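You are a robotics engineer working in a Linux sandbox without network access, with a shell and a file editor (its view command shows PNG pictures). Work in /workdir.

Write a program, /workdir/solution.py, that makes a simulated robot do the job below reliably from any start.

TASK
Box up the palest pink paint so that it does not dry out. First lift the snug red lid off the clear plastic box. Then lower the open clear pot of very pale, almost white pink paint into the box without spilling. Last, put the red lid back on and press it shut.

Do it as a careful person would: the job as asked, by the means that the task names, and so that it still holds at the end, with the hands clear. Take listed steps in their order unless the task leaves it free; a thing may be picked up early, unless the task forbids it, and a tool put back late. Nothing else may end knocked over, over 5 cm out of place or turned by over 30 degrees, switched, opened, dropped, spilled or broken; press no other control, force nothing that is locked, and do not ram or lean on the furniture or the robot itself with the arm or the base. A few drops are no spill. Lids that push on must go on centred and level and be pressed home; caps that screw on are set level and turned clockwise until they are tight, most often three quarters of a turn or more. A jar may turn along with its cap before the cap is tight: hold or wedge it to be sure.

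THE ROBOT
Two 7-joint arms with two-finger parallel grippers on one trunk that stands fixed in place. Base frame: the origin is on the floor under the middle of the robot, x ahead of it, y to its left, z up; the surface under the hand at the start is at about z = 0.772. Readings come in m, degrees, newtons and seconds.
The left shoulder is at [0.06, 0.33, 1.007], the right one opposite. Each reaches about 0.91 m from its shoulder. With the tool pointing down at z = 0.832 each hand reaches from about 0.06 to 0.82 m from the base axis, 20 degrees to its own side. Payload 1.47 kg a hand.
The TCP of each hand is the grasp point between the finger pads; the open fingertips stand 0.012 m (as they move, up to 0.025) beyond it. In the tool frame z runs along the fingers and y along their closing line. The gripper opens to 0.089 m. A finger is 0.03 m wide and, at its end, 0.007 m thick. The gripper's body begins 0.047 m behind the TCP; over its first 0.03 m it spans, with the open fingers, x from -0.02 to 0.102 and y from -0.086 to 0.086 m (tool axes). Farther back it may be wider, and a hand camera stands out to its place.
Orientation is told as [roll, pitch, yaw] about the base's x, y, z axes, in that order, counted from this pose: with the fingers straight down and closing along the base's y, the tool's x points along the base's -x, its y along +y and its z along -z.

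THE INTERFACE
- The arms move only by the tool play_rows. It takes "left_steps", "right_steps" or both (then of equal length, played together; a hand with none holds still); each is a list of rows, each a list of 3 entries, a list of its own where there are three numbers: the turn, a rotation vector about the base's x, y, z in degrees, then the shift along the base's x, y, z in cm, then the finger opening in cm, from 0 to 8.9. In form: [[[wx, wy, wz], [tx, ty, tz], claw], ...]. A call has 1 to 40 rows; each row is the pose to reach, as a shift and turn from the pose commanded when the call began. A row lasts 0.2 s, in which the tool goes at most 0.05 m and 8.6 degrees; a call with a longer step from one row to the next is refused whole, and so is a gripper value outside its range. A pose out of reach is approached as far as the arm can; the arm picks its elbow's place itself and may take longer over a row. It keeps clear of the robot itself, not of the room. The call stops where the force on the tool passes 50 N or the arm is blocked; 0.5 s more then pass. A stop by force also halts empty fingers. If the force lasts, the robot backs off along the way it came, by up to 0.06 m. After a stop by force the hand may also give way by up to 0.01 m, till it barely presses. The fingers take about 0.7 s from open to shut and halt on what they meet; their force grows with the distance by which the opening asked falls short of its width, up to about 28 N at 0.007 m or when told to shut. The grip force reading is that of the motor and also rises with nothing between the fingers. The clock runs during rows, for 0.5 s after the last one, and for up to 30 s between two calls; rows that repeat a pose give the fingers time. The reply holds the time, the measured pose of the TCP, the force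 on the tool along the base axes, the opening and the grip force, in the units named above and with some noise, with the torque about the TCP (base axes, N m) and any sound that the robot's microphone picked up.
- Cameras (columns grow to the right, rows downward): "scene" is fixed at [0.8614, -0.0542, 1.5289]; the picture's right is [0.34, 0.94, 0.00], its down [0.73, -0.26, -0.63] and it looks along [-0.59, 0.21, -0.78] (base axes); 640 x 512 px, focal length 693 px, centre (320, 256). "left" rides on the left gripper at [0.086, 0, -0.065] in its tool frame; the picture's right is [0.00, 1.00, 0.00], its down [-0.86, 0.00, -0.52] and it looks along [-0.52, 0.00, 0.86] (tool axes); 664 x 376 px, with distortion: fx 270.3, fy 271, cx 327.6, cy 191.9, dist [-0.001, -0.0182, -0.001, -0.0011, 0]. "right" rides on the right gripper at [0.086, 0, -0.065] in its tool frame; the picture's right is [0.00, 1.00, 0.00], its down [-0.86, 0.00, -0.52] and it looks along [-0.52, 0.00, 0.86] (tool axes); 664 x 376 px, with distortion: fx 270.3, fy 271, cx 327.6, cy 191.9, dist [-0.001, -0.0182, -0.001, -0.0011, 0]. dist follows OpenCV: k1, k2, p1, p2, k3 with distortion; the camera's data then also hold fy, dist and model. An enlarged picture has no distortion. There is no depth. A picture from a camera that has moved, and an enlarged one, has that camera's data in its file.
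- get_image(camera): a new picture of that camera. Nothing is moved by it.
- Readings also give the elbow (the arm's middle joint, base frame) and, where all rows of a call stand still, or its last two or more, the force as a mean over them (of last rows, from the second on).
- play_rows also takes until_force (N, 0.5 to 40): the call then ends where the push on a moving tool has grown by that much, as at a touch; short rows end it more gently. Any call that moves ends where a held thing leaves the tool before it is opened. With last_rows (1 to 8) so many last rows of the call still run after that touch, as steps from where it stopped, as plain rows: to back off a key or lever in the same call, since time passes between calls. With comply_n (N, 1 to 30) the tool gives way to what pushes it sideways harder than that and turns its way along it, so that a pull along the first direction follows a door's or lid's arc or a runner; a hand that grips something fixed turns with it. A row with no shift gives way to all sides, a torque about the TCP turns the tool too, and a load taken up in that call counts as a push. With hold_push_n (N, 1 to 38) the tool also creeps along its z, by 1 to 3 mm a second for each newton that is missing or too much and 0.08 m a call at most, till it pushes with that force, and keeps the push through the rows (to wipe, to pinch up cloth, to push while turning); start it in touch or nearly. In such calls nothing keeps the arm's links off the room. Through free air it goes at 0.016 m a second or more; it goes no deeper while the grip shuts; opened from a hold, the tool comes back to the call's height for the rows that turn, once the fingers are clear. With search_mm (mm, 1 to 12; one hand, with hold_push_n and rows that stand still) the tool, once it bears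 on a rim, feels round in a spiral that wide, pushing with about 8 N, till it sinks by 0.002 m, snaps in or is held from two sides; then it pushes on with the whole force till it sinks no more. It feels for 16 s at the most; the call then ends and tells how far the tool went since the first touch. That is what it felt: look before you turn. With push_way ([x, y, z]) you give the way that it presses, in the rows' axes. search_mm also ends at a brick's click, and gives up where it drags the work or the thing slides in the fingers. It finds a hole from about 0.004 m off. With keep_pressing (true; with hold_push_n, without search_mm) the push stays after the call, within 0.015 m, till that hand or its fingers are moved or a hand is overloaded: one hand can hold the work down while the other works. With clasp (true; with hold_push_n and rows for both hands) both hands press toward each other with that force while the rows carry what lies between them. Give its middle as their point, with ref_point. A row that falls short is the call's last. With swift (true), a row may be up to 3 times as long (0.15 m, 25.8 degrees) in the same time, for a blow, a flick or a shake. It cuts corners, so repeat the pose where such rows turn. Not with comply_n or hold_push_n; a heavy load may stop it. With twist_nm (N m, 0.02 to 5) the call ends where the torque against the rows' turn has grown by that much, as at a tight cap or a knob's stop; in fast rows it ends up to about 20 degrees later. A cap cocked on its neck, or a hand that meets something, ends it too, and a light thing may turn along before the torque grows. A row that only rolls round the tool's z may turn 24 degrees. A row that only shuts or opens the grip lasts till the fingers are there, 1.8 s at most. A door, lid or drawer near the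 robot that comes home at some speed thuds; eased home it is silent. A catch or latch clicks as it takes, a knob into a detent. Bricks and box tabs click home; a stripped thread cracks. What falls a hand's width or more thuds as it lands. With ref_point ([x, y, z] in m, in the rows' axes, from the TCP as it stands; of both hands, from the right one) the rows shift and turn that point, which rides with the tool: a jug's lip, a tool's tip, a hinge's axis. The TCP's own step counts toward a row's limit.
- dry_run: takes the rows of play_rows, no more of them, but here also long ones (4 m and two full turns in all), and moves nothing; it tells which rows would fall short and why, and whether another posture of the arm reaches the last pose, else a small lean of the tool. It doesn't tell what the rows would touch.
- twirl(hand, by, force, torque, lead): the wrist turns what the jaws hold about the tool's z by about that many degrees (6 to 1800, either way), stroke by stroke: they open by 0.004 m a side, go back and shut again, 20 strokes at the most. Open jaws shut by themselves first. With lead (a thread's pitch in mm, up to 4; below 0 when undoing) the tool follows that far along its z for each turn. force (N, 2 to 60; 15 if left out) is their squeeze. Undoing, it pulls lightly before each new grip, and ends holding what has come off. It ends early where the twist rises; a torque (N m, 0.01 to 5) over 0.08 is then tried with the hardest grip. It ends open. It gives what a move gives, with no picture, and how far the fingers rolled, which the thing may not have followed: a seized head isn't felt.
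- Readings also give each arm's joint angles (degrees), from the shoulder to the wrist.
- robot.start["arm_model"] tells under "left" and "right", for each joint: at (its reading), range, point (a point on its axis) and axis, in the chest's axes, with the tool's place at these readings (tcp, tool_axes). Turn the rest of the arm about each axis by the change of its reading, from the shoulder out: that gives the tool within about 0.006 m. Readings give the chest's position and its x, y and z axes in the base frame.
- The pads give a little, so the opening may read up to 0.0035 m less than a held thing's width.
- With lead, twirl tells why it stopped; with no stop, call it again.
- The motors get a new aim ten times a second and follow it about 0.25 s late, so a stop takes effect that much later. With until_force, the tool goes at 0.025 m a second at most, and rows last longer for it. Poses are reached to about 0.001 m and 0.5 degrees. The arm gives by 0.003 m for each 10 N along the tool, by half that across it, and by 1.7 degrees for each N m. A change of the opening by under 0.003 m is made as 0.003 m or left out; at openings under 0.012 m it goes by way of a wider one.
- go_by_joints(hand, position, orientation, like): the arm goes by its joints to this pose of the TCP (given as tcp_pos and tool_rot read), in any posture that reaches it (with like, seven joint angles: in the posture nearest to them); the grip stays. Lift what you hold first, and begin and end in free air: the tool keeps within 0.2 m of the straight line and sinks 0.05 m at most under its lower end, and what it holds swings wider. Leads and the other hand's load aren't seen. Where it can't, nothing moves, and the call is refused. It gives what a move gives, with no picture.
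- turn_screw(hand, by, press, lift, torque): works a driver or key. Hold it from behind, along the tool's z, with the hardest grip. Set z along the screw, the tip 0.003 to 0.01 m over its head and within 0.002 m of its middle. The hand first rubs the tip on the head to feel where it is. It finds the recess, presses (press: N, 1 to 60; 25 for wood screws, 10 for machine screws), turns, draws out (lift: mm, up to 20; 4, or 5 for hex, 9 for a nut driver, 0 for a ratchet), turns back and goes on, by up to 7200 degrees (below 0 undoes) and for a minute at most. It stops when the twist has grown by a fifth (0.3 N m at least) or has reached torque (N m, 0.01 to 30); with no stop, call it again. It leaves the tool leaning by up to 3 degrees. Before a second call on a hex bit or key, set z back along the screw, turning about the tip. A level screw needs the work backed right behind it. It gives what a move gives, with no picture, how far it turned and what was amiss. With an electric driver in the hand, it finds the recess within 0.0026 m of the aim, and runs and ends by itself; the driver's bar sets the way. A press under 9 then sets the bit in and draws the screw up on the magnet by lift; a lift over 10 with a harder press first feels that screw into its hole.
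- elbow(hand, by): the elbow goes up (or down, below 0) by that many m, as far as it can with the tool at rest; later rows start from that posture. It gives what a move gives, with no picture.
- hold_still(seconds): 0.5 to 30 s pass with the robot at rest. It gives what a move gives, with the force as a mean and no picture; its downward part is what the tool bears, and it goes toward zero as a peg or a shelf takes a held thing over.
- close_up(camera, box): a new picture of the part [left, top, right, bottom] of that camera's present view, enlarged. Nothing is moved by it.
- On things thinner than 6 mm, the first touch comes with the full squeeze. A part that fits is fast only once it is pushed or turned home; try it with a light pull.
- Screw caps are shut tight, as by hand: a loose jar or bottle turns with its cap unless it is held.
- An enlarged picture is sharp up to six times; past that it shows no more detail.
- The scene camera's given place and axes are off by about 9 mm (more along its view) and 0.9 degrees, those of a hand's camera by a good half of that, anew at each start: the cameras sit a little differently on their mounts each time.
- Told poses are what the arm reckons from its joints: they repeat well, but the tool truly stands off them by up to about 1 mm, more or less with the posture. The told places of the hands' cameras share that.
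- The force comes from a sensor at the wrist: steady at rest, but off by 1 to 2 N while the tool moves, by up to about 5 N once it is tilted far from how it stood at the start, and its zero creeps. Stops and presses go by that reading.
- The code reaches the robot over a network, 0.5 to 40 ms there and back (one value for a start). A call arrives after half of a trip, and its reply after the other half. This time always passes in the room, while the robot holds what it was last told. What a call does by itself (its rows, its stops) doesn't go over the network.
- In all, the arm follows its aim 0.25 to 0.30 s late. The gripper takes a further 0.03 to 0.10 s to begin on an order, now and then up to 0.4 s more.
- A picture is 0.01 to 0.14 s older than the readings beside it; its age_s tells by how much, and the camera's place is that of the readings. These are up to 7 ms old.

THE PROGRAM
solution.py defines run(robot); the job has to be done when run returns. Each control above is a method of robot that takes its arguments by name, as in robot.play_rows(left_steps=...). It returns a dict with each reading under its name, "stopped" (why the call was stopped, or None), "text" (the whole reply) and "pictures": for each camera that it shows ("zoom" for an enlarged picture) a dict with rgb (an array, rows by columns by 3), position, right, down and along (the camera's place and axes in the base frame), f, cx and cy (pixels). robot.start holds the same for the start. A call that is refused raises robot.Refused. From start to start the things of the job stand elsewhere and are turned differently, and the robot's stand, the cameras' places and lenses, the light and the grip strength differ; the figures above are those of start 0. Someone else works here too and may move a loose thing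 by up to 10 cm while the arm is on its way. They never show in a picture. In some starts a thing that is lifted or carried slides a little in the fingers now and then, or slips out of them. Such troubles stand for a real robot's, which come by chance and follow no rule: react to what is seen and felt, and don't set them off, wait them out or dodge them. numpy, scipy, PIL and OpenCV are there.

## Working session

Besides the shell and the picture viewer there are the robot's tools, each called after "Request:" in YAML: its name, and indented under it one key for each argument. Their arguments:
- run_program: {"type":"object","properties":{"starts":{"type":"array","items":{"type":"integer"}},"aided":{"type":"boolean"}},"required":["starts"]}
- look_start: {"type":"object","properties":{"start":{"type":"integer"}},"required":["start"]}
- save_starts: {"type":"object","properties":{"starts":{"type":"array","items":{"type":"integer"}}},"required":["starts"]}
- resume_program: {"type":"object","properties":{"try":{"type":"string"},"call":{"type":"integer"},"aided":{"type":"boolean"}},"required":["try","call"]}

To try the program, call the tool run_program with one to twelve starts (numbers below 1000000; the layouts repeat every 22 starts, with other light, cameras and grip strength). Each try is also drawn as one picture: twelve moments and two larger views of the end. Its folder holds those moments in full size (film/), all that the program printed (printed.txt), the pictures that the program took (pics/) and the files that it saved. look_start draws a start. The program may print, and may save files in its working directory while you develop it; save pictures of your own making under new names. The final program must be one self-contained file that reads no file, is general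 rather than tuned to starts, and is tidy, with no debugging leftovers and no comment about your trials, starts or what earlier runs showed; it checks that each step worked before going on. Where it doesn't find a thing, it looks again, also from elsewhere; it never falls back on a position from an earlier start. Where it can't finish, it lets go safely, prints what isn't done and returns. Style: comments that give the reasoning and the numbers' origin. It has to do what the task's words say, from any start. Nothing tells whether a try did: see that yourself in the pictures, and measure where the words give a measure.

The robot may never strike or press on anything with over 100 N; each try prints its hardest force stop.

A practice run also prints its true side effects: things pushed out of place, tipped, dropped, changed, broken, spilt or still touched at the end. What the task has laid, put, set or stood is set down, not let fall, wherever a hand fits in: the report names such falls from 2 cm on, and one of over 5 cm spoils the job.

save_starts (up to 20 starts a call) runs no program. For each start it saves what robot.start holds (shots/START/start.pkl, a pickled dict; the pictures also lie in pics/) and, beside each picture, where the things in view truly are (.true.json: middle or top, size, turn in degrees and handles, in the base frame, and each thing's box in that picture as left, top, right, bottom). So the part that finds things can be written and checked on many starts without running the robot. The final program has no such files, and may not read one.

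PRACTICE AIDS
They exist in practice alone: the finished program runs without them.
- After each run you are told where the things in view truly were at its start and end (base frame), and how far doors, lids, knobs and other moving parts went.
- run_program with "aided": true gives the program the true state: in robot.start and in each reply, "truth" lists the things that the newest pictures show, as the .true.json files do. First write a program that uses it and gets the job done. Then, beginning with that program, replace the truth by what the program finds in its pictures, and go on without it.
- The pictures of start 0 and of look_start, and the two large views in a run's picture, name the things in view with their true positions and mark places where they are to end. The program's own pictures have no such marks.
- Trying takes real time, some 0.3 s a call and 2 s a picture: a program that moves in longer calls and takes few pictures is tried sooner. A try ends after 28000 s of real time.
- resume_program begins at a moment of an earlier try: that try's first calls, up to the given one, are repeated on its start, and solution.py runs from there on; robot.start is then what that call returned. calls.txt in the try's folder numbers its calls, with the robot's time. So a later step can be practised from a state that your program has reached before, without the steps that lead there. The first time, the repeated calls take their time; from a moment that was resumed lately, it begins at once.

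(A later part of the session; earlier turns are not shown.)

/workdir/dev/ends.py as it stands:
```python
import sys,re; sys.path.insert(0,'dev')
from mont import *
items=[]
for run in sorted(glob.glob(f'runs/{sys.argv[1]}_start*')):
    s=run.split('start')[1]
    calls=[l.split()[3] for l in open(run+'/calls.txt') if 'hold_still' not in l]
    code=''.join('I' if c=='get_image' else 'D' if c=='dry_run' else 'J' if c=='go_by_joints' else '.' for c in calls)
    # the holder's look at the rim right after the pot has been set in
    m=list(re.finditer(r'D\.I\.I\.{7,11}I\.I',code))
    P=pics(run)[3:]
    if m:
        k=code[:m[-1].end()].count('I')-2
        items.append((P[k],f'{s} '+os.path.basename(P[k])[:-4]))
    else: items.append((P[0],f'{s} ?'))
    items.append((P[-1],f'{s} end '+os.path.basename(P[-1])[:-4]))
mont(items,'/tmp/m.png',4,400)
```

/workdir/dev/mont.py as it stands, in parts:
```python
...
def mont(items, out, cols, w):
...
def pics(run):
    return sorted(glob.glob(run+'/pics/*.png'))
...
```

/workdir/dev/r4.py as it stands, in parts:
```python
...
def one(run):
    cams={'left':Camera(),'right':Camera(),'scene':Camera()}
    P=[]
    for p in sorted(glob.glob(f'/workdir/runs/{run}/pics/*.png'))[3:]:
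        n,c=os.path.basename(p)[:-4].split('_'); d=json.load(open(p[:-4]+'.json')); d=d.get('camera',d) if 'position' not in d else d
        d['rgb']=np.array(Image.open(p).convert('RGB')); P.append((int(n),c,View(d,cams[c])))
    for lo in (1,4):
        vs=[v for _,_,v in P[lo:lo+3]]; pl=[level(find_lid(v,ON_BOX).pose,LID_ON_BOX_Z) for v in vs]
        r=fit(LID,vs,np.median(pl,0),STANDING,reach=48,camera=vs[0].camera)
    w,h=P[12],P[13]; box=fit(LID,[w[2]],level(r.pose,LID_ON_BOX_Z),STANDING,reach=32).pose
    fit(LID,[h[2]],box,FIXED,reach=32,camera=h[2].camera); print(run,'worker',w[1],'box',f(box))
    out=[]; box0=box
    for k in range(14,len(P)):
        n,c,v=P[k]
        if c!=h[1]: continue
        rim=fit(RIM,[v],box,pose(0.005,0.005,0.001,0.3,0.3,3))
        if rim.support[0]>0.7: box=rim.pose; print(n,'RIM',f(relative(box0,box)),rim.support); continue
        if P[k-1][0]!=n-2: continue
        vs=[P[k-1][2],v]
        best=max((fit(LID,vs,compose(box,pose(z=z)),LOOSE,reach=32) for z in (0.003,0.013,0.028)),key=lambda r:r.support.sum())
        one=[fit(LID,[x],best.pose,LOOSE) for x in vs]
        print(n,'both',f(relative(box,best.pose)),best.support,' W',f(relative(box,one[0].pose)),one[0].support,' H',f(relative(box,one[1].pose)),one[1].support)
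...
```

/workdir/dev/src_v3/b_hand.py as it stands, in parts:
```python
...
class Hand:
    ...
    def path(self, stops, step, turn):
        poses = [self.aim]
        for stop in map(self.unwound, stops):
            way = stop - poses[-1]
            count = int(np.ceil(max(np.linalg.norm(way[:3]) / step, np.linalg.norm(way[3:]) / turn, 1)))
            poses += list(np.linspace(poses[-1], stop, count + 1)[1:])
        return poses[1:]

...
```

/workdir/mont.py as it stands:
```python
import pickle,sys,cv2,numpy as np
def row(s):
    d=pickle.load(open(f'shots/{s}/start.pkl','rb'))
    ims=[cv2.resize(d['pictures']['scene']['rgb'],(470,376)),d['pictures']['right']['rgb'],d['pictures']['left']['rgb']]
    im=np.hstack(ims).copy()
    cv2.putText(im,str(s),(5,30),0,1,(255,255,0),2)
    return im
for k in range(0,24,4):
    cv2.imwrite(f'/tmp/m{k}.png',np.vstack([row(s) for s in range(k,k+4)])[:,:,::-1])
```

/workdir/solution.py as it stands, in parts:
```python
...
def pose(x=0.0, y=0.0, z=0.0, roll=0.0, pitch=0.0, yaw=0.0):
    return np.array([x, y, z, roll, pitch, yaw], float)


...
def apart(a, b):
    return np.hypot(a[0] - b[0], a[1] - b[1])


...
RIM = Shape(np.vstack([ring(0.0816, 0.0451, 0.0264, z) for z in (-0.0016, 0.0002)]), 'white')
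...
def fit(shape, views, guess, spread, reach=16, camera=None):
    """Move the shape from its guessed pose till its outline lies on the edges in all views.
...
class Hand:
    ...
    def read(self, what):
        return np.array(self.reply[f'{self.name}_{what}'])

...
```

```bash
cd /workdir; md5sum solution.py; cp solution.py dev/final_v4.py; python3 dev/ends.py 062; for s in 4403 4405 4409 4410; do echo -n "$s "; awk '{c=$4; if(c=="hold_still")next; printf "%s", c=="get_image"?"I":c=="dry_run"?"D":c=="go_by_joints"?"J":"."} END{print ""}' runs/062_start$s/calls.txt; done; python3 dev/r4.py 062_start4403 062_start4405 062_start4409 062_start4410 | cut -c1-72; cat dev/mont.py
```

```text
ae4438da521989c6af17e50ef9944dd2  solution.py
4403 JJI.I.I.IJ.I.I.IJ.IJ.I.I..I.I.IID.I.................IID.I.I.......I.ID.I...........II.I.ID.I.........II.II.II...II.......II.J...
4405 JJI.I.I.IJ.I.I.IJ.IJ.I.I..I.I.IID.I.................IID.I.I........I.ID.I..........II.I.ID.I...........II.I.I.ID.I.........II.II...II.I.ID.I.........II.II.II...II.ID.I.........II.II...II.......II.J...
4409 JJI.I.I.IJ.I.I.IJ.IJ.I.I..I.I.IID.I..............ID.I.............IID.I.I.......I.ID.I.........II.II...II.......II.J...
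4410 JJI.I.I.IJ.I.I.IJ.IJ.I.I..I.I.IID.I.................IID.I.I........I.ID.I.........II.II.II...II.ID.I..........ID.I.........II.II.II...II.......II.J...
062_start4403 worker right box [582.1   0.4 832.0  -0.0   0.1   0.2]
85 RIM [  0.2   0.6  -0.0  -0.1   0.0  -0.0] [0.94]
104 RIM [  0.1   0.5  -0.1  -0.2   0.0   0.1] [0.97]
129 both [  0.4  23.2   5.3 -13.9   0.2  -0.1] [0.87 0.88]  W [  0.3  23
155 both [ -0.4   0.9  26.2  -6.7   0.2   0.1] [0.68 0.73]  W [ -0.3   1
160 both [ -0.5  -0.3  28.0   0.1   0.1   0.4] [0.49 0.75]  W [ -0.2  -0
165 both [  0.5  -0.2  13.4   0.4   0.3   0.0] [0.46 0.78]  W [  1.0   0
173 both [ -0.2  -0.1   1.4   0.1   0.1  -0.1] [0.91 0.99]  W [  0.1   0
185 both [ -0.3  -0.2   0.1   0.4   0.1  -0.1] [0.65 0.97]  W [ -0.2  -0
062_start4405 worker right box [531.2  -0.6 831.2  -0.0   0.0  -0.1]
85 RIM [ -0.0   0.3  -0.1  -0.1   0.1   0.1] [0.91]
106 RIM [ -0.2   0.3   0.0  -0.2   0.0   0.1] [0.94]
130 RIM [ -0.1   0.3  -0.1  -0.3   0.0   0.0] [0.95]
158 both [ -0.1   1.4  -0.6  11.8   3.2 -13.8] [0.16 0.12]  W [-32.5  11
186 both [  3.4 -27.0  26.8 -26.8 -13.9 -19.0] [0.11 0.12]  W [-18.3 -18
192 both [ -2.5 -30.6  29.8 -17.3 -19.0 -25.2] [0.11 0.38]  W [ -2.2 -31
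199 both [-28.0 -14.7  34.8   0.5 -34.1 -18.7] [0.29 0.  ]  W [ -4.5 -19
224 both [ 10.8 -28.6  35.9   0.0  -5.7 -20.8] [0.19 0.02]  W [ 14.0 -31
235 both [  5.5 -24.5  37.9  -2.2 -16.7 -19.7] [0.25 0.09]  W [ 13.0 -24
242 both [-91.4  -8.3  -5.2   8.2 -28.5 -35.0] [0.26 0.05]  W [-84.4 -14
264 both [-14.4 -23.1  15.8 -10.9 -13.4 -17.1] [0.12 0.31]  W [-12.5 -22
269 both [  8.8 -27.3  28.2 -15.3 -16.1 -26.4] [0.24 0.01]  W [  3.5 -27
276 both [ -3.5  -9.9  -1.0  -4.1  -2.2  -7.2] [0.11 0.09]  W [-22.1  -7
288 both [ -5.9   2.7   3.4  -7.0   0.9 -14.9] [0.1 0.1]  W [ 14.6  -5.6
062_start4409 worker left box [481.6  -0.2 831.8   0.0   0.1   0.3]
103 RIM [  0.4   1.1   3.0  -0.2   0.7  -0.0] [0.97]
122 RIM [  0.6   1.4   1.7  -0.3   1.6   0.0] [0.97]
145 both [ -0.6  -0.0  27.7   0.2  -0.2   0.3] [0.82 0.65]  W [ -0.7  -0
150 both [ -0.1   0.4  13.3  -0.2   0.1  -0.3] [0.76 0.71]  W [  0.1   0
158 both [  0.1  -0.1   1.1   0.3  -0.1  -0.2] [0.86 0.98]  W [  0.2  -0
170 both [  0.1   0.1  -0.3  -0.1  -0.3   0.0] [0.88 0.98]  W [  0.0   0
062_start4410 worker left box [480.8  -1.5 831.8   0.0   0.1   0.1]
85 RIM [ -0.4  -0.2   0.0   0.0   0.1   0.0] [0.84]
106 RIM [ -0.3  -0.1  -0.0  -0.0   0.0  -0.0] [0.9]
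129 both [ -0.0  -1.8  28.7   0.1   0.1  -0.3] [0.86 0.6 ]  W [  0.1  -1
134 both [  0.7   0.2  27.4   0.1   0.1   0.1] [0.87 0.7 ]  W [  0.8   0
147 both [ -0.8   0.2   5.3  -1.0  -3.3   0.3] [0.89 0.97]  W [ -0.5   0
187 both [  0.8  -1.9  28.2   0.1   0.1   0.3] [0.84 0.5 ]  W [  0.8  -1
192 both [  0.1   0.4  27.9   0.1   0.0  -0.2] [0.86 0.5 ]  W [  0.1   0
197 both [ -0.3  -0.6  13.3   0.0  -0.5  -0.3] [0.8  0.69]  W [ -0.1  -0
205 both [  0.2   0.2   1.2   0.4   0.0  -0.0] [0.84 0.98]  W [  0.6   0
217 both [  0.5  -0.0   0.1   0.2   0.1  -0.1] [0.88 0.94]  W [  0.6  -0
import sys,glob,os
from PIL import Image, ImageDraw
def mont(items, out, cols, w):
    ims=[]
    for p,l in items:
        im=Image.open(p).convert('RGB'); h=int(w*376/664)
        if im.size[0]!=664: im=im.crop((0,150,640,512))
        im=im.resize((w,h)); d=ImageDraw.Draw(im); d.rectangle((0,0,7*len(l)+4,13),fill='black'); d.text((2,1),l,fill='yellow'); ims.append(im)
    rows=(len(ims)+cols-1)//cols; h=ims[0].size[1]
    M=Image.new('RGB',(cols*w,rows*h))
    for i,im in enumerate(ims): M.paste(im,((i%cols)*w,(i//cols)*h))
    M.save(out)
def pics(run):
    return sorted(glob.glob(run+'/pics/*.png'))
if __name__=='__main__':
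    mode=sys.argv[1]
    if mode=='run':
        P=pics(sys.argv[2])[int(sys.argv[3]):]
        mont([(p,os.path.basename(p)[:-4]) for p in P],'/tmp/m.png',4,400)
    else:
        items=[]
        for run in sorted(glob.glob(f'runs/{sys.argv[2]}_start*')):
            P=pics(run); s=run.split('start')[1]
            items+= [(P[-2],s+' end '+os.path.basename(P[-2])[:-4]),(P[-1],s+' end '+os.path.basename(P[-1])[:-4])]
        mont(items,'/tmp/m.png',4,400)
```

View /tmp/m.png

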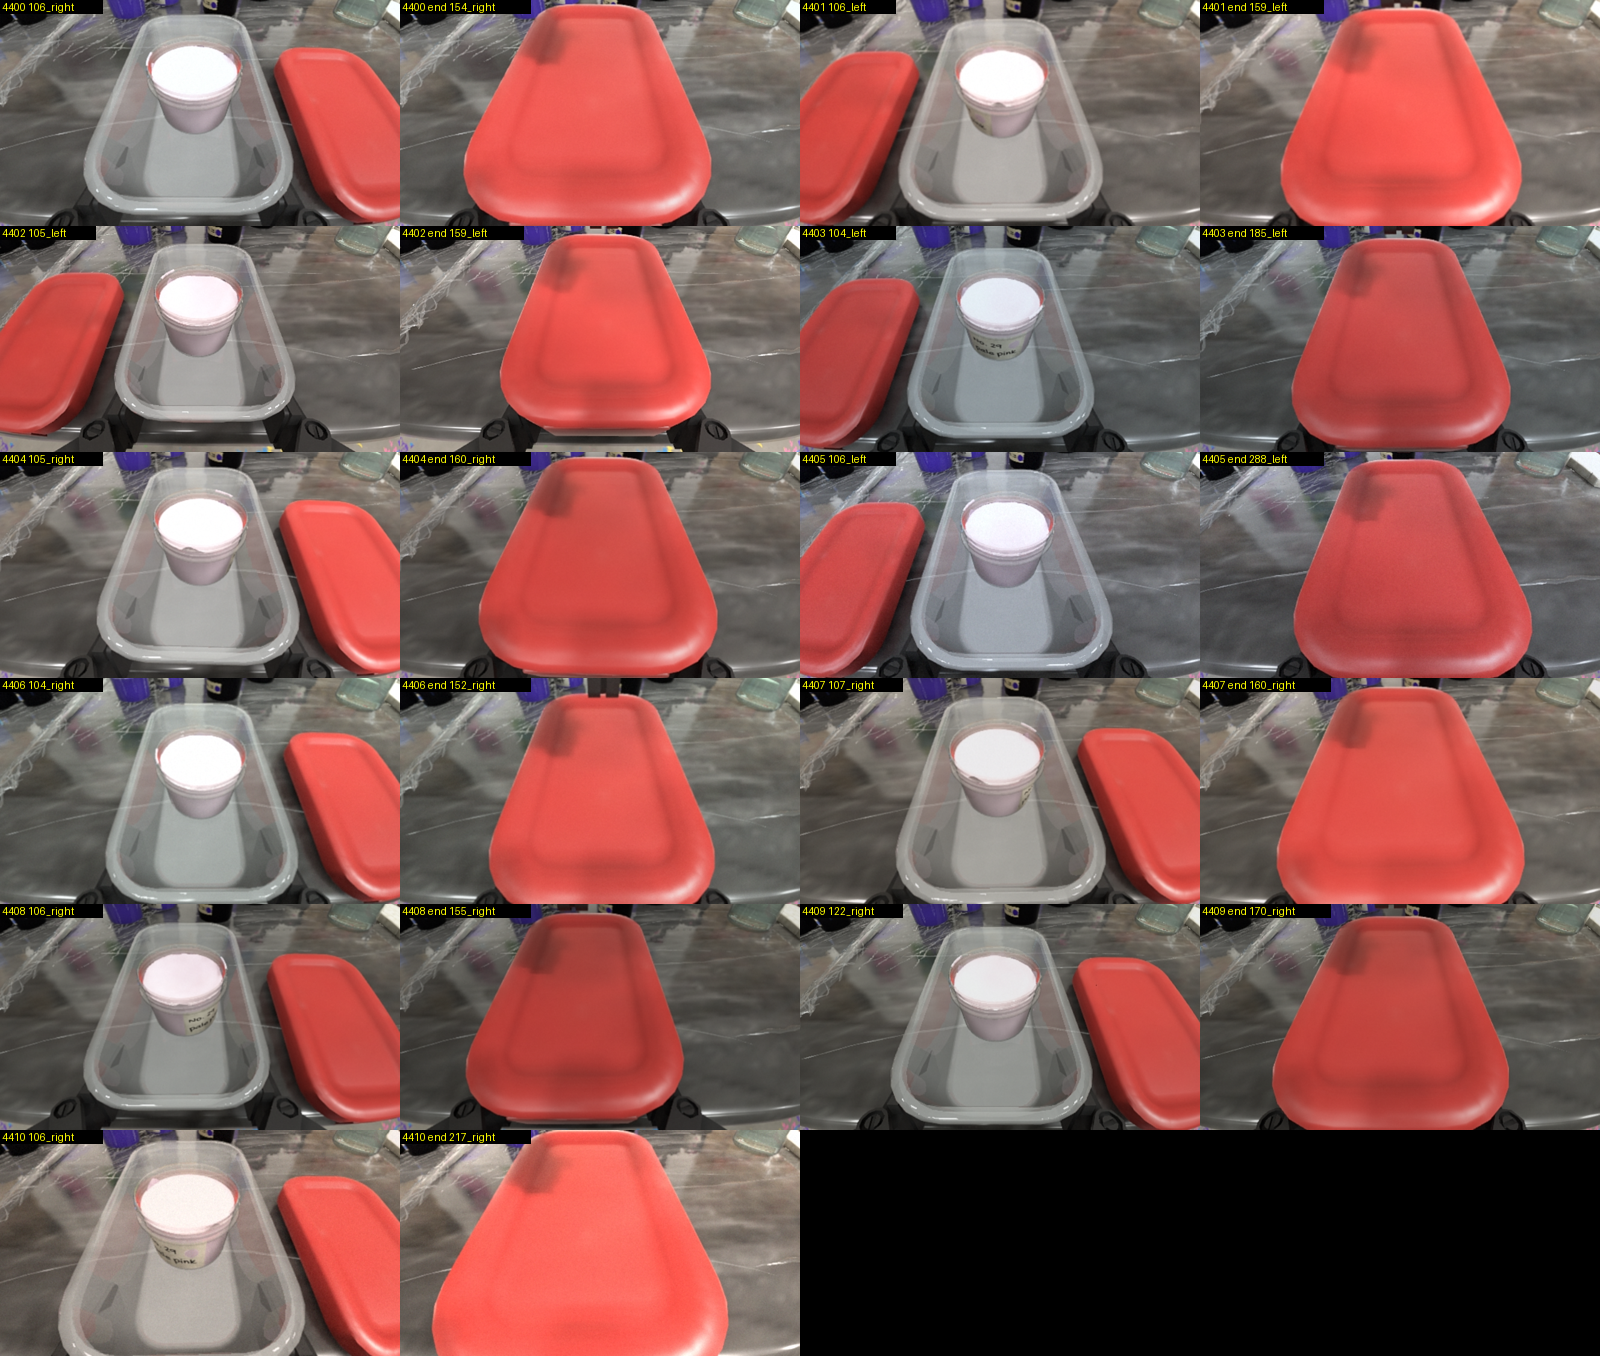

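```bash
cd /workdir; python3 - <<'E'
import sys; sys.path.insert(0,'dev')
from mont import *
items=[]
def add(s,lo,hi,cam=None):
    for p in pics(f'runs/062_start{s}'):
        n,c=os.path.basename(p)[:-4].split('_')
        if lo<=int(n)<=hi and (cam is None or c==cam): items.append((p,f'{s} {n}_{c}'))
add(4405,107,132); add(4405,133,290,'left'); add(4403,120,132); add(4409,55,66); add(4409,100,104); add(4410,145,150)
print(len(items)); mont(items,'/tmp/m.png',5,330)
E
```

```text
25
```

View /tmp/m.png

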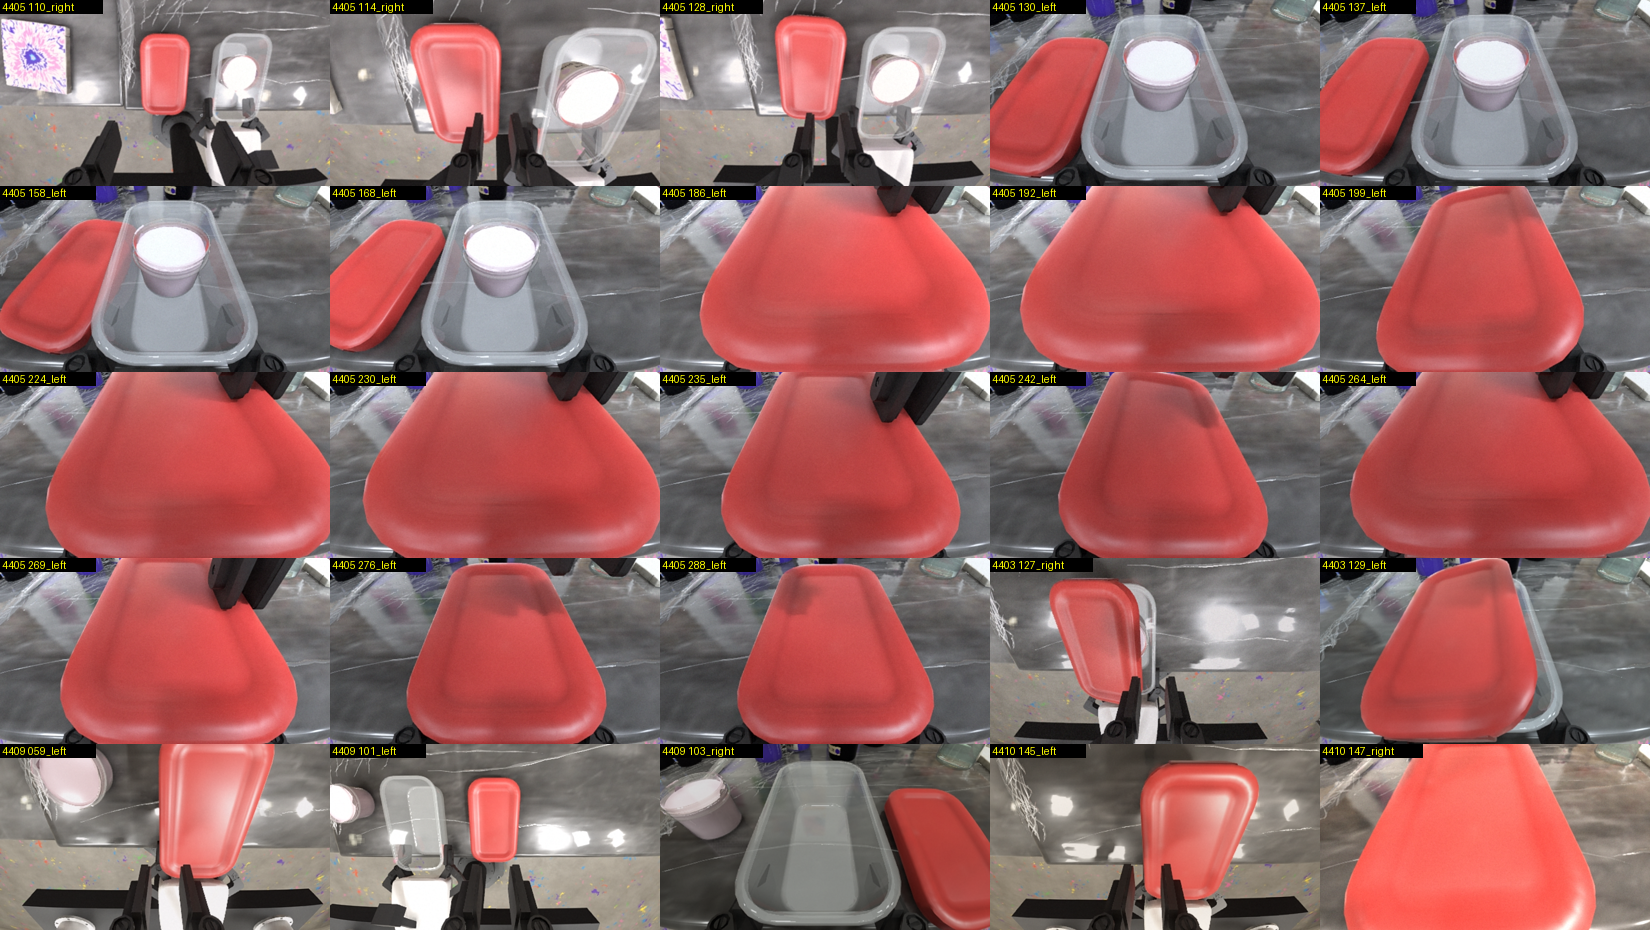

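```bash
cd /workdir; python3 - <<'E'
s=open('dev/r4.py').read()
s=s.replace("""        if rim.support[0]>0.7: box=rim.pose;""","""        if rim.support[0]<=0.7:
            # the box may have been slid in the holder's hand: follow the holder's camera
            moved=box+pose(*(v.position-hpos)[:2])
            if apart(moved,box)>0.004:
                r2=fit(RIM,[v],moved,pose(0.005,0.005,0.001,0.3,0.3,3))
                if r2.support[0]>0.7: rim=r2
        if rim.support[0]>0.7: hpos=v.position; box=rim.pose;""").replace("out=[]; box0=box","out=[]; box0=box; hpos=h[2].position")
open('dev/r4.py','w').write(s)
E
python3 dev/r4.py 062_start4405 062_start4410 | cut -c1-175; md5sum solution.py
```

```text
062_start4405 worker right box [531.2  -0.6 831.2  -0.0   0.0  -0.1]
85 RIM [ -0.0   0.3  -0.1  -0.1   0.1   0.1] [0.91]
106 RIM [ -0.2   0.3   0.0  -0.2   0.0   0.1] [0.94]
130 RIM [ -0.1   0.3  -0.1  -0.3   0.0   0.0] [0.95]
137 RIM [ -0.2 -17.1   0.2  -0.2   0.0   0.0] [0.93]
158 RIM [ -0.4 -17.0   0.1  -0.2  -0.0   0.1] [0.93]
168 RIM [ -0.8 -51.3   0.2  -0.2   0.1  -0.0] [0.91]
186 both [ -0.2   0.0  26.0  -3.1   0.1  -0.2] [0.8 0.7]  W [ -0.2   0.1  25.3  -2.4   0.3  -0.2] [0.84]  H [ -0.2  -0.2  26.1  -2.8  -0.1  -0.0] [0.79]
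192 both [ -0.2   0.1  28.3   0.1   0.1   0.2] [0.78 0.67]  W [ -0.2   0.1  27.7   0.9   0.3   0.2] [0.82]  H [ -0.2  -0.4  28.5   0.6  -0.1   0.3] [0.77]
199 both [ -0.3  12.2   6.1 -11.0  -0.1   0.4] [0.85 0.9 ]  W [ -0.4  12.3   5.9 -11.3   0.1   0.4] [0.91]  H [ -0.3  12.2   6.0 -10.8  -0.1   0.5] [0.92]
224 both [ -1.3  -1.0  25.9  -5.2  -0.2   0.2] [0.8  0.77]  W [ -1.3  -1.0  25.3  -4.7   0.0   0.1] [0.85]  H [ -1.5  -1.6  26.0  -4.6  -0.3   0.3] [0.84]
235 both [ -0.6  -0.9  13.5   0.4   0.3   0.3] [0.87 0.71]  W [ -0.4  -0.8  13.2   0.9   0.4   0.2] [0.87]  H [ -0.7  -1.2  13.6   0.6   0.1   0.2] [0.79]
242 both [ -0.0  -1.6   6.4   8.7  -0.1   0.4] [0.93 0.95]  W [ -0.1  -1.5   6.3   9.2  -0.1   0.3] [0.93]  H [ -0.0  -1.8   6.5   9.0  -0.2   0.3] [0.95]
264 both [  0.0  -0.2  28.5  -0.5  -0.3  -0.5] [0.78 0.54]  W [  0.2  -0.2  27.9   0.2  -0.1  -0.4] [0.83]  H [  0.0  -0.5  28.7  -0.0  -0.5  -0.2] [0.79]
269 both [ -0.4  -0.1  13.3   0.4  -0.1   0.2] [0.79 0.73]  W [ -0.3  -0.0  13.1   0.8   0.1   0.1] [0.82]  H [ -0.6  -0.4  13.4   0.7  -0.2   0.1] [0.77]
276 both [  0.2  -0.1   1.2  -0.1  -0.1   0.1] [0.91 0.97]  W [  0.4  -0.1   1.0   0.1   0.2   0.2] [0.89]  H [  0.1  -0.1   1.2  -0.1  -0.1   0.1] [0.98]
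288 both [  0.2   0.5   0.0  -0.4  -0.1   0.2] [0.88 0.98]  W [  0.1   0.6   0.2  -0.1  -0.2   0.1] [0.88]  H [  0.2   0.3   0.0  -0.2  -0.1   0.1] [0.98]
062_start4410 worker left box [480.8  -1.5 831.8   0.0   0.1   0.1]
85 RIM [ -0.4  -0.2   0.0   0.0   0.1   0.0] [0.84]
106 RIM [ -0.3  -0.1  -0.0  -0.0   0.0  -0.0] [0.9]
129 both [ -0.0  -1.8  28.7   0.1   0.1  -0.3] [0.86 0.6 ]  W [  0.1  -1.8  28.4  -0.3   0.2  -0.4] [0.87]  H [  1.6  -0.4  28.9  -0.9  -0.2  -0.5] [0.68]
134 both [  0.7   0.2  27.4   0.1   0.1   0.1] [0.87 0.7 ]  W [  0.8   0.3  27.2  -0.3   0.2   0.1] [0.86]  H [  9.8  -9.9  27.3   7.1  -0.3  -0.1] [0.73]
147 both [ -0.8   0.2   5.3  -1.0  -3.3   0.3] [0.89 0.97]  W [ -0.5   0.2   5.0  -1.2  -2.9   0.2] [0.93]  H [ -1.0   0.1   5.3  -0.8  -3.4   0.3] [0.98]
187 both [  0.8  -1.9  28.2   0.1   0.1   0.3] [0.84 0.5 ]  W [  0.8  -1.9  27.8  -0.4   0.0   0.2] [0.89]  H [  1.6   0.9  28.6  -1.9  -0.4   0.1] [0.7]
192 both [  0.1   0.4  27.9   0.1   0.0  -0.2] [0.86 0.5 ]  W [  0.1   0.5  27.5  -0.3   0.0  -0.3] [0.89]  H [  2.8   0.3  28.2   0.0  -0.4  -0.4] [0.72]
197 both [ -0.3  -0.6  13.3   0.0  -0.5  -0.3] [0.8  0.69]  W [ -0.1  -0.6  13.0  -0.6  -0.2  -0.3] [0.89]  H [  0.3  -2.6  13.2   2.5  -0.7  -0.3] [0.76]
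205 both [  0.2   0.2   1.2   0.4   0.0  -0.0] [0.84 0.98]  W [  0.6   0.2   0.9   0.2   0.6  -0.1] [0.9]  H [  0.2   0.5   1.2   0.0  -0.0   0.0] [0.97]
217 both [  0.5  -0.0   0.1   0.2   0.1  -0.1] [0.88 0.94]  W [  0.6  -0.1   0.3   0.3   0.3  -0.1] [0.87]  H [  0.1   0.0   0.0   0.1  -0.0  -0.1] [0.98]
ae4438da521989c6af17e50ef9944dd2  solution.py
```

Request:
run_program:
  starts: [4411,4412,4413,4414,4415,4416,4417,4418,4419,4420,4421]

```text
start 4411: the program ran to its end; ended at 209 s after 164 calls; force stops 0; side effects: none; picture: runs/063_start4411/film.png
truly, at the start (base frame, m): odds box middle [0.48, 0.0, 0.802], turned 0.0 degrees; pot of pale pink paint middle [0.517, 0.15, 0.799], turned 34.0 degrees; lid middle [0.48, 0.0, 0.831], turned 0.0 degrees; finished canvas middle [0.52, 0.43, 0.756], turned -99.0 degrees; pot of violet paint middle [0.721, 0.119, 0.799], turned -139.0 degrees; pot of violet paint middle [0.781, 0.062, 0.855], turned -121.0 degrees
truly, at the end (base frame, m): odds box middle [0.481, 0.001, 0.802], turned -1.0 degrees; lid middle [0.481, 0.001, 0.831], turned -1.0 degrees; finished canvas middle [0.52, 0.43, 0.756], turned -99.0 degrees; pot of cobalt paint middle [0.681, 0.436, 0.775], turned -131.0 degrees; pot of cobalt paint middle [0.767, 0.351, 0.775], turned -141.0 degrees; pot of violet paint middle [0.727, -0.045, 0.799], turned -143.0 degrees; pot of cobalt paint middle [0.763, 0.437, 0.775], turned -109.0 degrees; pot of violet paint middle [0.721, 0.119, 0.799], turned -139.0 degrees; cup of sky blue paint middle [0.749, 0.533, 0.775], turned -126.0 degrees; pot of violet paint middle [0.781, 0.062, 0.855], turned -121.0 degrees; pot lid middle [0.781, 0.061, 0.822], turned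 -125.0 degrees; pot of violet paint middle [0.781, 0.061, 0.799], turned -125.0 degrees; sheet of paper middle [0.5, 0.69, 0.748], its own corners [[0.421, 0.791, 0.748], [0.432, 0.581, 0.749], [0.58, 0.589, 0.748], [0.569, 0.799, 0.748]], 100% lying open
Done: the pot is in the box and the lid is shut.

start 4412: the program ran to its end; ended at 178 s after 137 calls; force stops 0; side effects: none; picture: runs/063_start4412/film.png
truly, at the start (base frame, m): odds box middle [0.58, 0.0, 0.802], turned 0.0 degrees; pot of pale pink paint middle [0.713, 0.162, 0.799], turned -23.0 degrees; lid middle [0.58, 0.0, 0.831], turned 0.0 degrees
truly, at the end (base frame, m): odds box middle [0.581, 0.001, 0.802], turned 0.0 degrees; lid middle [0.581, 0.001, 0.831], turned 0.0 degrees; finished canvas middle [0.62, 0.43, 0.756], turned -99.0 degrees; pot of violet paint middle [0.827, -0.045, 0.799], turned -143.0 degrees; pot of violet paint middle [0.821, 0.119, 0.799], turned -139.0 degrees; pot of cobalt paint middle [0.781, 0.436, 0.775], turned -131.0 degrees; pot of violet paint middle [0.881, 0.062, 0.855], turned -121.0 degrees; pot lid middle [0.881, 0.061, 0.822], turned -125.0 degrees; pot of violet paint middle [0.881, 0.061, 0.799], turned -125.0 degrees
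Done: the pot is in the box and the lid is shut.

start 4413: the program ran to its end; ended at 185 s after 145 calls; force stops 0; side effects: none; picture: runs/063_start4413/film.png
truly, at the start (base frame, m): odds box middle [0.53, -0.05, 0.802], turned 0.0 degrees; pot of pale pink paint middle [0.561, 0.062, 0.799], turned -92.0 degrees; lid middle [0.53, -0.05, 0.831], turned 0.0 degrees; rinse jar middle [0.76, -0.345, 0.822], turned -90.0 degrees
truly, at the end (base frame, m): odds box middle [0.531, -0.049, 0.802], turned -1.0 degrees; lid middle [0.531, -0.049, 0.831], turned -1.0 degrees; finished canvas middle [0.57, 0.38, 0.756], turned -99.0 degrees; pot of cobalt paint middle [0.731, 0.386, 0.775], turned -131.0 degrees; pot of violet paint middle [0.777, -0.095, 0.799], turned -143.0 degrees; pot of violet paint middle [0.771, 0.069, 0.799], turned -139.0 degrees; sheet of paper middle [0.55, 0.64, 0.748], its own corners [[0.471, 0.741, 0.748], [0.482, 0.531, 0.749], [0.63, 0.539, 0.748], [0.619, 0.749, 0.748]], 100% lying open; pot of cobalt paint middle [0.813, 0.387, 0.775], turned -109.0 degrees; cup of sky blue paint middle [0.799, 0.483, 0.775], turned -126.0 degrees; pot of cobalt paint middle [0.817, 0.301, 0.775], turned -141.0 degrees; pot of violet paint middle [0.831, 0.012, 0.855], turned -121.0 degrees; pot lid middle [0.831, 0.011, 0.822], turned -125.0 degrees; pot of violet paint middle [0.831, 0.011, 0.799], turned -125.0 degrees
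Done: the pot is in the box and the lid is shut.

start 4414: the program ran to its end; ended at 172 s after 134 calls; force stops 0; side effects: none; picture: runs/063_start4414/film.png
truly, at the start (base frame, m): odds box middle [0.53, 0.05, 0.802], turned 0.0 degrees; pot of pale pink paint middle [0.635, -0.057, 0.799], turned 77.0 degrees; lid middle [0.53, 0.05, 0.831], turned 0.0 degrees
truly, at the end (base frame, m): odds box middle [0.531, 0.049, 0.802], turned 1.0 degrees; pot of pale pink paint middle [0.541, 0.048, 0.803], turned 76.0 degrees; lid middle [0.531, 0.049, 0.831], turned 1.0 degrees; rinse jar middle [0.76, -0.245, 0.822], turned -90.0 degrees; pot of violet paint middle [0.777, 0.005, 0.799], turned -143.0 degrees; canvas middle [0.785, -0.4, 0.78], turned -88.0 degrees; pot of violet paint middle [0.771, 0.169, 0.799], turned -139.0 degrees; pot of violet paint middle [0.831, 0.112, 0.855], turned -121.0 degrees; pot lid middle [0.831, 0.111, 0.822], turned -125.0 degrees; pot of violet paint middle [0.831, 0.111, 0.799], turned -125.0 degrees; canvas middle [0.785, -0.58, 0.78], turned -93.0 degrees
Done: the pot is in the box and the lid is shut.

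start 4415: the program ran to its end; ended at 188 s after 144 calls; force stops 1, the hardest at 50 N; side effects: none; picture: runs/063_start4415/film.png
truly, at the start (base frame, m): odds box middle [0.48, 0.0, 0.802], turned 0.0 degrees; pot of pale pink paint middle [0.507, 0.123, 0.799], turned 113.0 degrees; lid middle [0.48, 0.0, 0.831], turned 0.0 degrees; rinse jar middle [0.71, -0.295, 0.822], turned -90.0 degrees; pot of violet paint middle [0.727, -0.045, 0.799], turned -143.0 degrees; pot of violet paint middle [0.808, -0.133, 0.799], turned 28.0 degrees
truly, at the end (base frame, m): odds box middle [0.48, -0.001, 0.802], turned 0.0 degrees; lid middle [0.48, -0.001, 0.831], turned 0.0 degrees; finished canvas middle [0.52, 0.43, 0.756], turned -99.0 degrees; pot of cobalt paint middle [0.681, 0.436, 0.775], turned -131.0 degrees; pot of cobalt paint middle [0.767, 0.351, 0.775], turned -141.0 degrees; pot of violet paint middle [0.727, -0.045, 0.799], turned -143.0 degrees; pot of cobalt paint middle [0.763, 0.437, 0.775], turned -109.0 degrees; pot of violet paint middle [0.721, 0.119, 0.799], turned -139.0 degrees; cup of sky blue paint middle [0.749, 0.533, 0.775], turned -126.0 degrees; pot of violet paint middle [0.781, 0.062, 0.855], turned -121.0 degrees; pot lid middle [0.781, 0.061, 0.822], turned -125.0 degrees; pot of violet paint middle [0.781, 0.061, 0.799], turned -125.0 degrees; sheet of paper middle [0.5, 0.69, 0.748], its own corners [[0.421, 0.791, 0.748], [0.432, 0.581, 0.749], [0.58, 0.589, 0.748], [0.569, 0.799, 0.748]], 100% lying open
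Done: the pot is in the box and the lid is shut.

start 4416: the program ran to its end; ended at 183 s after 142 calls; force stops 0; side effects: none; picture: runs/063_start4416/film.png
truly, at the start (base frame, m): odds box middle [0.53, -0.05, 0.802], turned 0.0 degrees; pot of pale pink paint middle [0.669, 0.058, 0.799], turned 93.0 degrees; lid middle [0.53, -0.05, 0.831], turned 0.0 degrees; finished canvas middle [0.57, 0.38, 0.756], turned -99.0 degrees; pot of violet paint middle [0.771, 0.069, 0.799], turned -139.0 degrees
truly, at the end (base frame, m): odds box middle [0.53, -0.05, 0.802], turned 0.0 degrees; lid middle [0.53, -0.05, 0.831], turned 0.0 degrees; finished canvas middle [0.57, 0.38, 0.756], turned -99.0 degrees; pot of cobalt paint middle [0.731, 0.386, 0.775], turned -131.0 degrees; pot of violet paint middle [0.777, -0.095, 0.799], turned -143.0 degrees; pot of violet paint middle [0.771, 0.069, 0.799], turned -139.0 degrees; sheet of paper middle [0.55, 0.64, 0.748], its own corners [[0.471, 0.741, 0.748], [0.482, 0.531, 0.749], [0.629, 0.539, 0.748], [0.618, 0.749, 0.748]], 100% lying open; pot of cobalt paint middle [0.813, 0.387, 0.775], turned -109.0 degrees; pot of cobalt paint middle [0.817, 0.302, 0.775], turned -141.0 degrees; cup of sky blue paint middle [0.799, 0.483, 0.775], turned -126.0 degrees; pot of violet paint middle [0.831, 0.012, 0.855], turned -121.0 degrees; pot lid middle [0.831, 0.011, 0.822], turned -125.0 degrees; pot of violet paint middle [0.831, 0.011, 0.799], turned -125.0 degrees
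Done: the pot is in the box and the lid is shut.

start 4417: the program ran to its end; ended at 182 s after 141 calls; force stops 0; side effects: none; picture: runs/063_start4417/film.png
truly, at the start (base frame, m): odds box middle [0.53, -0.05, 0.802], turned 0.0 degrees; pot of pale pink paint middle [0.651, 0.071, 0.799], turned -121.0 degrees; lid middle [0.53, -0.05, 0.831], turned 0.0 degrees; finished canvas middle [0.57, 0.38, 0.756], turned -99.0 degrees
truly, at the end (base frame, m): odds box middle [0.53, -0.051, 0.802], turned 0.0 degrees; lid middle [0.53, -0.051, 0.831], turned 0.0 degrees; finished canvas middle [0.57, 0.38, 0.756], turned -99.0 degrees; pot of cobalt paint middle [0.731, 0.386, 0.775], turned -131.0 degrees; pot of violet paint middle [0.777, -0.095, 0.799], turned -143.0 degrees; pot of violet paint middle [0.771, 0.069, 0.799], turned -139.0 degrees; sheet of paper middle [0.55, 0.64, 0.748], its own corners [[0.471, 0.741, 0.748], [0.482, 0.531, 0.749], [0.63, 0.539, 0.748], [0.619, 0.749, 0.748]], 100% lying open; pot of cobalt paint middle [0.813, 0.387, 0.775], turned -109.0 degrees; cup of sky blue paint middle [0.799, 0.483, 0.775], turned -126.0 degrees; pot of cobalt paint middle [0.817, 0.301, 0.775], turned -141.0 degrees; pot of violet paint middle [0.831, 0.012, 0.855], turned -121.0 degrees; pot lid middle [0.831, 0.011, 0.822], turned -125.0 degrees; pot of violet paint middle [0.831, 0.011, 0.799], turned -125.0 degrees
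Done: the pot is in the box and the lid is shut.

start 4418: the program ran to its end; ended at 220 s after 178 calls; force stops 0; side effects: none; picture: runs/063_start4418/film.png
truly, at the start (base frame, m): odds box middle [0.48, 0.0, 0.802], turned 0.0 degrees; pot of pale pink paint middle [0.59, 0.168, 0.799], turned -154.0 degrees; lid middle [0.48, 0.0, 0.831], turned 0.0 degrees; rinse jar middle [0.71, -0.295, 0.822], turned -90.0 degrees; pot of violet paint middle [0.727, -0.045, 0.799], turned -143.0 degrees
truly, at the end (base frame, m): lid middle [0.481, 0.0, 0.831], turned 0.0 degrees; finished canvas middle [0.52, 0.43, 0.756], turned -99.0 degrees; pot of cobalt paint middle [0.681, 0.436, 0.775], turned -131.0 degrees; pot of cobalt paint middle [0.767, 0.351, 0.775], turned -141.0 degrees; pot of violet paint middle [0.727, -0.045, 0.799], turned -143.0 degrees; pot of cobalt paint middle [0.763, 0.437, 0.775], turned -109.0 degrees; pot of violet paint middle [0.721, 0.119, 0.799], turned -139.0 degrees; cup of sky blue paint middle [0.749, 0.533, 0.775], turned -126.0 degrees; pot of violet paint middle [0.781, 0.062, 0.855], turned -121.0 degrees; pot lid middle [0.781, 0.061, 0.822], turned -125.0 degrees; pot of violet paint middle [0.781, 0.061, 0.799], turned -125.0 degrees; sheet of paper middle [0.5, 0.69, 0.748], its own corners [[0.421, 0.791, 0.748], [0.432, 0.581, 0.749], [0.58, 0.589, 0.748], [0.569, 0.799, 0.748]], 100% lying open
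Done: the pot is in the box and the lid is shut.

start 4419: the program ran to its end; ended at 177 s after 136 calls; force stops 0; side effects: none; picture: runs/063_start4419/film.png
truly, at the start (base frame, m): odds box middle [0.53, 0.0, 0.802], turned 0.0 degrees; pot of pale pink paint middle [0.648, 0.149, 0.799], turned 69.0 degrees; lid middle [0.53, 0.0, 0.831], turned 0.0 degrees; finished canvas middle [0.57, 0.43, 0.756], turned -99.0 degrees; pot of violet paint middle [0.771, 0.119, 0.799], turned -139.0 degrees
truly, at the end (base frame, m): odds box middle [0.531, 0.0, 0.802], turned 0.0 degrees; lid middle [0.531, 0.0, 0.831], turned 0.0 degrees; finished canvas middle [0.57, 0.43, 0.756], turned -99.0 degrees; pot of cobalt paint middle [0.731, 0.436, 0.775], turned -131.0 degrees; pot of violet paint middle [0.777, -0.045, 0.799], turned -143.0 degrees; pot of violet paint middle [0.771, 0.119, 0.799], turned -139.0 degrees; pot of cobalt paint middle [0.817, 0.351, 0.775], turned -141.0 degrees; pot of cobalt paint middle [0.813, 0.437, 0.775], turned -109.0 degrees; pot of violet paint middle [0.831, 0.062, 0.855], turned -121.0 degrees; pot lid middle [0.831, 0.061, 0.822], turned -125.0 degrees; pot of violet paint middle [0.831, 0.061, 0.799], turned -125.0 degrees; cup of sky blue paint middle [0.799, 0.533, 0.775], turned -126.0 degrees; sheet of paper middle [0.55, 0.69, 0.748], its own corners [[0.471, 0.791, 0.748], [0.482, 0.581, 0.749], [0.63, 0.589, 0.748], [0.619, 0.799, 0.748]], 100% lying open
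Done: the pot is in the box and the lid is shut.

start 4420: the program ran to its end; ended at 233 s after 190 calls; force stops 0; side effects: none; picture: runs/063_start4420/film.png
truly, at the start (base frame, m): odds box middle [0.58, 0.05, 0.802], turned 0.0 degrees; pot of pale pink paint middle [0.723, -0.071, 0.799], turned -159.0 degrees; lid middle [0.58, 0.05, 0.831], turned 0.0 degrees; finished canvas middle [0.62, 0.48, 0.756], turned -99.0 degrees
truly, at the end (base frame, m): odds box middle [0.58, 0.05, 0.802], turned 0.0 degrees; pot of pale pink paint middle [0.592, 0.052, 0.803], turned -73.0 degrees; lid middle [0.58, 0.05, 0.831], turned 0.0 degrees; pot of violet paint middle [0.827, 0.005, 0.799], turned -143.0 degrees; pot of violet paint middle [0.821, 0.169, 0.799], turned -139.0 degrees; rinse jar middle [0.81, -0.245, 0.822], turned -90.0 degrees; pot of violet paint middle [0.881, 0.112, 0.855], turned -121.0 degrees; canvas middle [0.835, -0.4, 0.78], turned -88.0 degrees; pot lid middle [0.881, 0.111, 0.822], turned -125.0 degrees; pot of violet paint middle [0.881, 0.111, 0.799], turned -125.0 degrees
Done: the pot is in the box and the lid is shut.

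start 4421: the program ran to its end; ended at 177 s after 134 calls; force stops 0; side effects: none; picture: runs/063_start4421/film.png
truly, at the start (base frame, m): odds box middle [0.53, -0.05, 0.802], turned 0.0 degrees; pot of pale pink paint middle [0.596, 0.081, 0.799], turned -16.0 degrees; lid middle [0.53, -0.05, 0.831], turned 0.0 degrees
truly, at the end (base frame, m): odds box middle [0.531, -0.048, 0.802], turned -1.0 degrees; lid middle [0.531, -0.048, 0.831], turned -1.0 degrees; finished canvas middle [0.57, 0.38, 0.756], turned -99.0 degrees; pot of cobalt paint middle [0.731, 0.386, 0.775], turned -131.0 degrees; pot of violet paint middle [0.777, -0.095, 0.799], turned -143.0 degrees; pot of violet paint middle [0.771, 0.069, 0.799], turned -139.0 degrees; sheet of paper middle [0.55, 0.64, 0.748], its own corners [[0.471, 0.741, 0.748], [0.482, 0.531, 0.749], [0.629, 0.539, 0.748], [0.618, 0.749, 0.748]], 100% lying open; pot of cobalt paint middle [0.813, 0.387, 0.775], turned -109.0 degrees; pot of cobalt paint middle [0.817, 0.302, 0.775], turned -141.0 degrees; cup of sky blue paint middle [0.799, 0.483, 0.775], turned -126.0 degrees; pot of violet paint middle [0.831, 0.012, 0.855], turned -121.0 degrees; pot lid middle [0.831, 0.011, 0.822], turned -125.0 degrees; pot of violet paint middle [0.831, 0.011, 0.799], turned -125.0 degrees
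Done: the pot is in the box and the lid is shut.
```

```bash
cd /workdir; md5sum solution.py; python3 dev/ends.py 063; for s in 4411 4413 4415 4416 4418 4420; do echo -n "$s "; awk '{c=$4; if(c=="hold_still")next; printf "%s", c=="get_image"?"I":c=="dry_run"?"D":c=="go_by_joints"?"J":"."} END{print ""}' runs/063_start$s/calls.txt; done; python3 dev/r4.py 063_start4411 063_start4415 063_start4418 063_start4420 | cut -c1-62; awk '{printf "%s:%s:%s ", $1, $2, substr($4,1,4)}' runs/063_start4415/calls.txt | fold -w 220 | tail -5
```

```text
ae4438da521989c6af17e50ef9944dd2  solution.py
4411 JJI.IJ.I.I.IJ.I.I.IJ.IJ.I.I..I.I.IID.I.................IID.I.I.......I.ID.I..........II.ID.I.........II.II.II...II.......II.J...
4413 JJI.I.I.IJ.I.I.IJ.IJ.I.I..I.I.IID.I.................IID.I.I.......I.ID.I.........II.II.II.II...II........II.J...
4415 JJI.I.I.IJ.I.I.IJ.IJ.I.I..I.I.IID.I.................IID.I.I........I.I.ID.I.........II.II.II...II........II.J...
4416 JJI.I.I.IJ.I.I.IJ.IJ.I.I..I.I.IID.I.................IID.I.I........I.ID.I.........II.II.II...II.........II.J...
4418 JJI.I.I.IJ.I.I.IJ.IJ.I.I..I.I.IID.I..............ID.I.............IID.I.I........I.ID.I..........II.I.I.ID.I.........II.II...II.......II.J...
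4420 JJI.I.I.IJ.I.I.IJ.IJ.I.I..I.I.IID.I.................IIDD.I.I........I.ID.I..........II.I.ID.I...........II.I.ID.I.........II.II.II...II.......II.J...
063_start4411 worker left box [481.1   0.2 832.3   0.0   0.0  
64 RIM [ -7.0  -5.7  -2.8   0.2   0.2   0.2] [0.82]
87 RIM [ -1.6   1.0  -1.9   0.4   0.2   0.8] [0.87]
113 RIM [ -1.7   0.9  -1.8   0.6   0.2   0.7] [0.84]
117 RIM [ -1.6   0.2  -0.4   0.6   0.0   0.5] [0.85]
131 RIM [ -1.6   0.4  -0.7   0.6   0.0   0.4] [1.]
136 RIM [ -1.7   0.9  -1.6   0.5   0.0   0.6] [0.88]
140 RIM [ -1.8   0.2  -0.3   0.6  -0.1   0.4] [0.74]
171 RIM [ -5.0  -5.4   0.1   0.8   0.6  -0.1] [0.74]
063_start4415 worker left box [481.6  -0.5 831.1   0.0   0.1  
85 RIM [  0.4   0.1   0.1  -0.2   0.1   0.0] [0.96]
106 RIM [  0.4   0.0  -0.1  -0.2   0.0   0.0] [0.92]
113 RIM [  0.1  23.5   0.1  -0.2   0.0   0.0] [0.95]
132 both [  0.0  -0.4  26.8   2.0  -0.0   0.2] [0.78 0.6 ]  W 
143 both [ -0.5  -0.4  13.6  -0.9  -0.5  -0.1] [0.72 0.71]  W 
151 both [  0.1   0.0   1.1   0.2   0.1   0.1] [0.84 0.92]  W 
164 both [  0.2   0.0   0.1  -0.2   0.0  -0.1] [0.88 0.85]  W 
063_start4418 worker left box [481.4  -0.4 832.6   0.0   0.2  
103 RIM [  0.8   1.2   2.7  -0.2   1.0  -0.1] [0.98]
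124 RIM [  0.8   0.5   1.5  -0.3   1.1  -0.1] [0.99]
147 RIM [  0.8   0.5   1.5  -0.4   1.1  -0.1] [0.99]
157 RIM [  0.2  31.9   1.1  -0.4   0.8  -0.0] [0.99]
176 both [  0.6  -0.6  28.9   0.6   0.2  -0.0] [0.7  0.51]  W 
181 both [ -0.3   0.1  13.2  -0.0  -0.1  -0.1] [0.65 0.72]  W 
189 both [  0.2  -0.1   1.5   0.6   0.0  -0.2] [0.74 0.88]  W 
201 both [  0.4  -0.0   0.0  -0.4   0.3  -0.0] [0.88 0.92]  W 
063_start4420 worker right box [579.7  51.1 832.6  -0.0   0.1 
85 RIM [ -0.2   0.4  -0.0  -0.2   0.1   0.1] [0.92]
107 RIM [ -0.4   0.5  -0.1  -0.2   0.1   0.2] [0.94]
131 RIM [ -0.4   0.5  -0.2  -0.4   0.0   0.2] [0.93]
138 RIM [ -0.0 -15.6  -0.3  -0.4   0.0   0.1] [0.91]
159 both [  1.0  27.0   4.8 -14.3   0.1  -2.2] [0.82 0.73]  W 
184 both [  0.3  -1.0  22.4 -13.6  -0.0  -0.4] [0.75 0.8 ]  W 
189 both [  0.2  -0.1  27.8  -0.2   0.1  -0.4] [0.41 0.73]  W 
202 both [  0.0   0.0   1.3   0.3   0.1  -0.1] [0.87 0.92]  W 
214 both [ -0.2  -0.0   0.1   0.4   0.0   0.0] [0.88 0.92]  W 
d 70:99.9:get_ 71:100.1:dry_ 72:103.3:play 73:104.3:hold 74:104.4:get_ 75:105.8:play 76:106.8:hold 77:106.9:get_ 78:110.5:play 79:111.9:play 80:116.7:play 81:121.4:play 82:122.4:play 83:123.8:play 84:125.0:play 85:126.0:
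play 86:127.0:hold 87:127.0:get_ 88:130.5:play 89:131.5:hold 90:131.6:get_ 91:133.4:play 92:134.5:hold 93:134.5:get_ 94:134.7:dry_ 95:136.1:play 96:137.1:hold 97:137.1:get_ 98:138.2:play 99:140.2:play 100:141.2:play 101:
142.2:play 102:143.2:play 103:144.2:play 104:145.2:play 105:146.4:play 106:148.2:play 107:149.2:hold 108:149.2:get_ 109:150.3:hold 110:150.4:get_ 111:152.1:play 112:153.2:hold 113:153.2:get_ 114:154.3:hold 115:154.3:get_
 116:155.3:play 117:156.3:hold 118:156.4:get_ 119:157.5:hold 120:157.5:get_ 121:159.1:play 122:160.3:play 123:161.7:play 124:162.7:hold 125:162.7:get_ 126:163.8:hold 127:163.8:get_ 128:165.6:play 129:166.4:play 130:168.3
:play 131:169.7:play 132:171.1:play 133:172.5:play 134:173.8:play 135:175.8:play 136:176.9:hold 137:176.9:get_ 138:178.0:hold 139:178.0:get_ 140:179.6:play 141:182.9:go_b 142:184.1:play 143:185.3:play 144:187.7:play 
```

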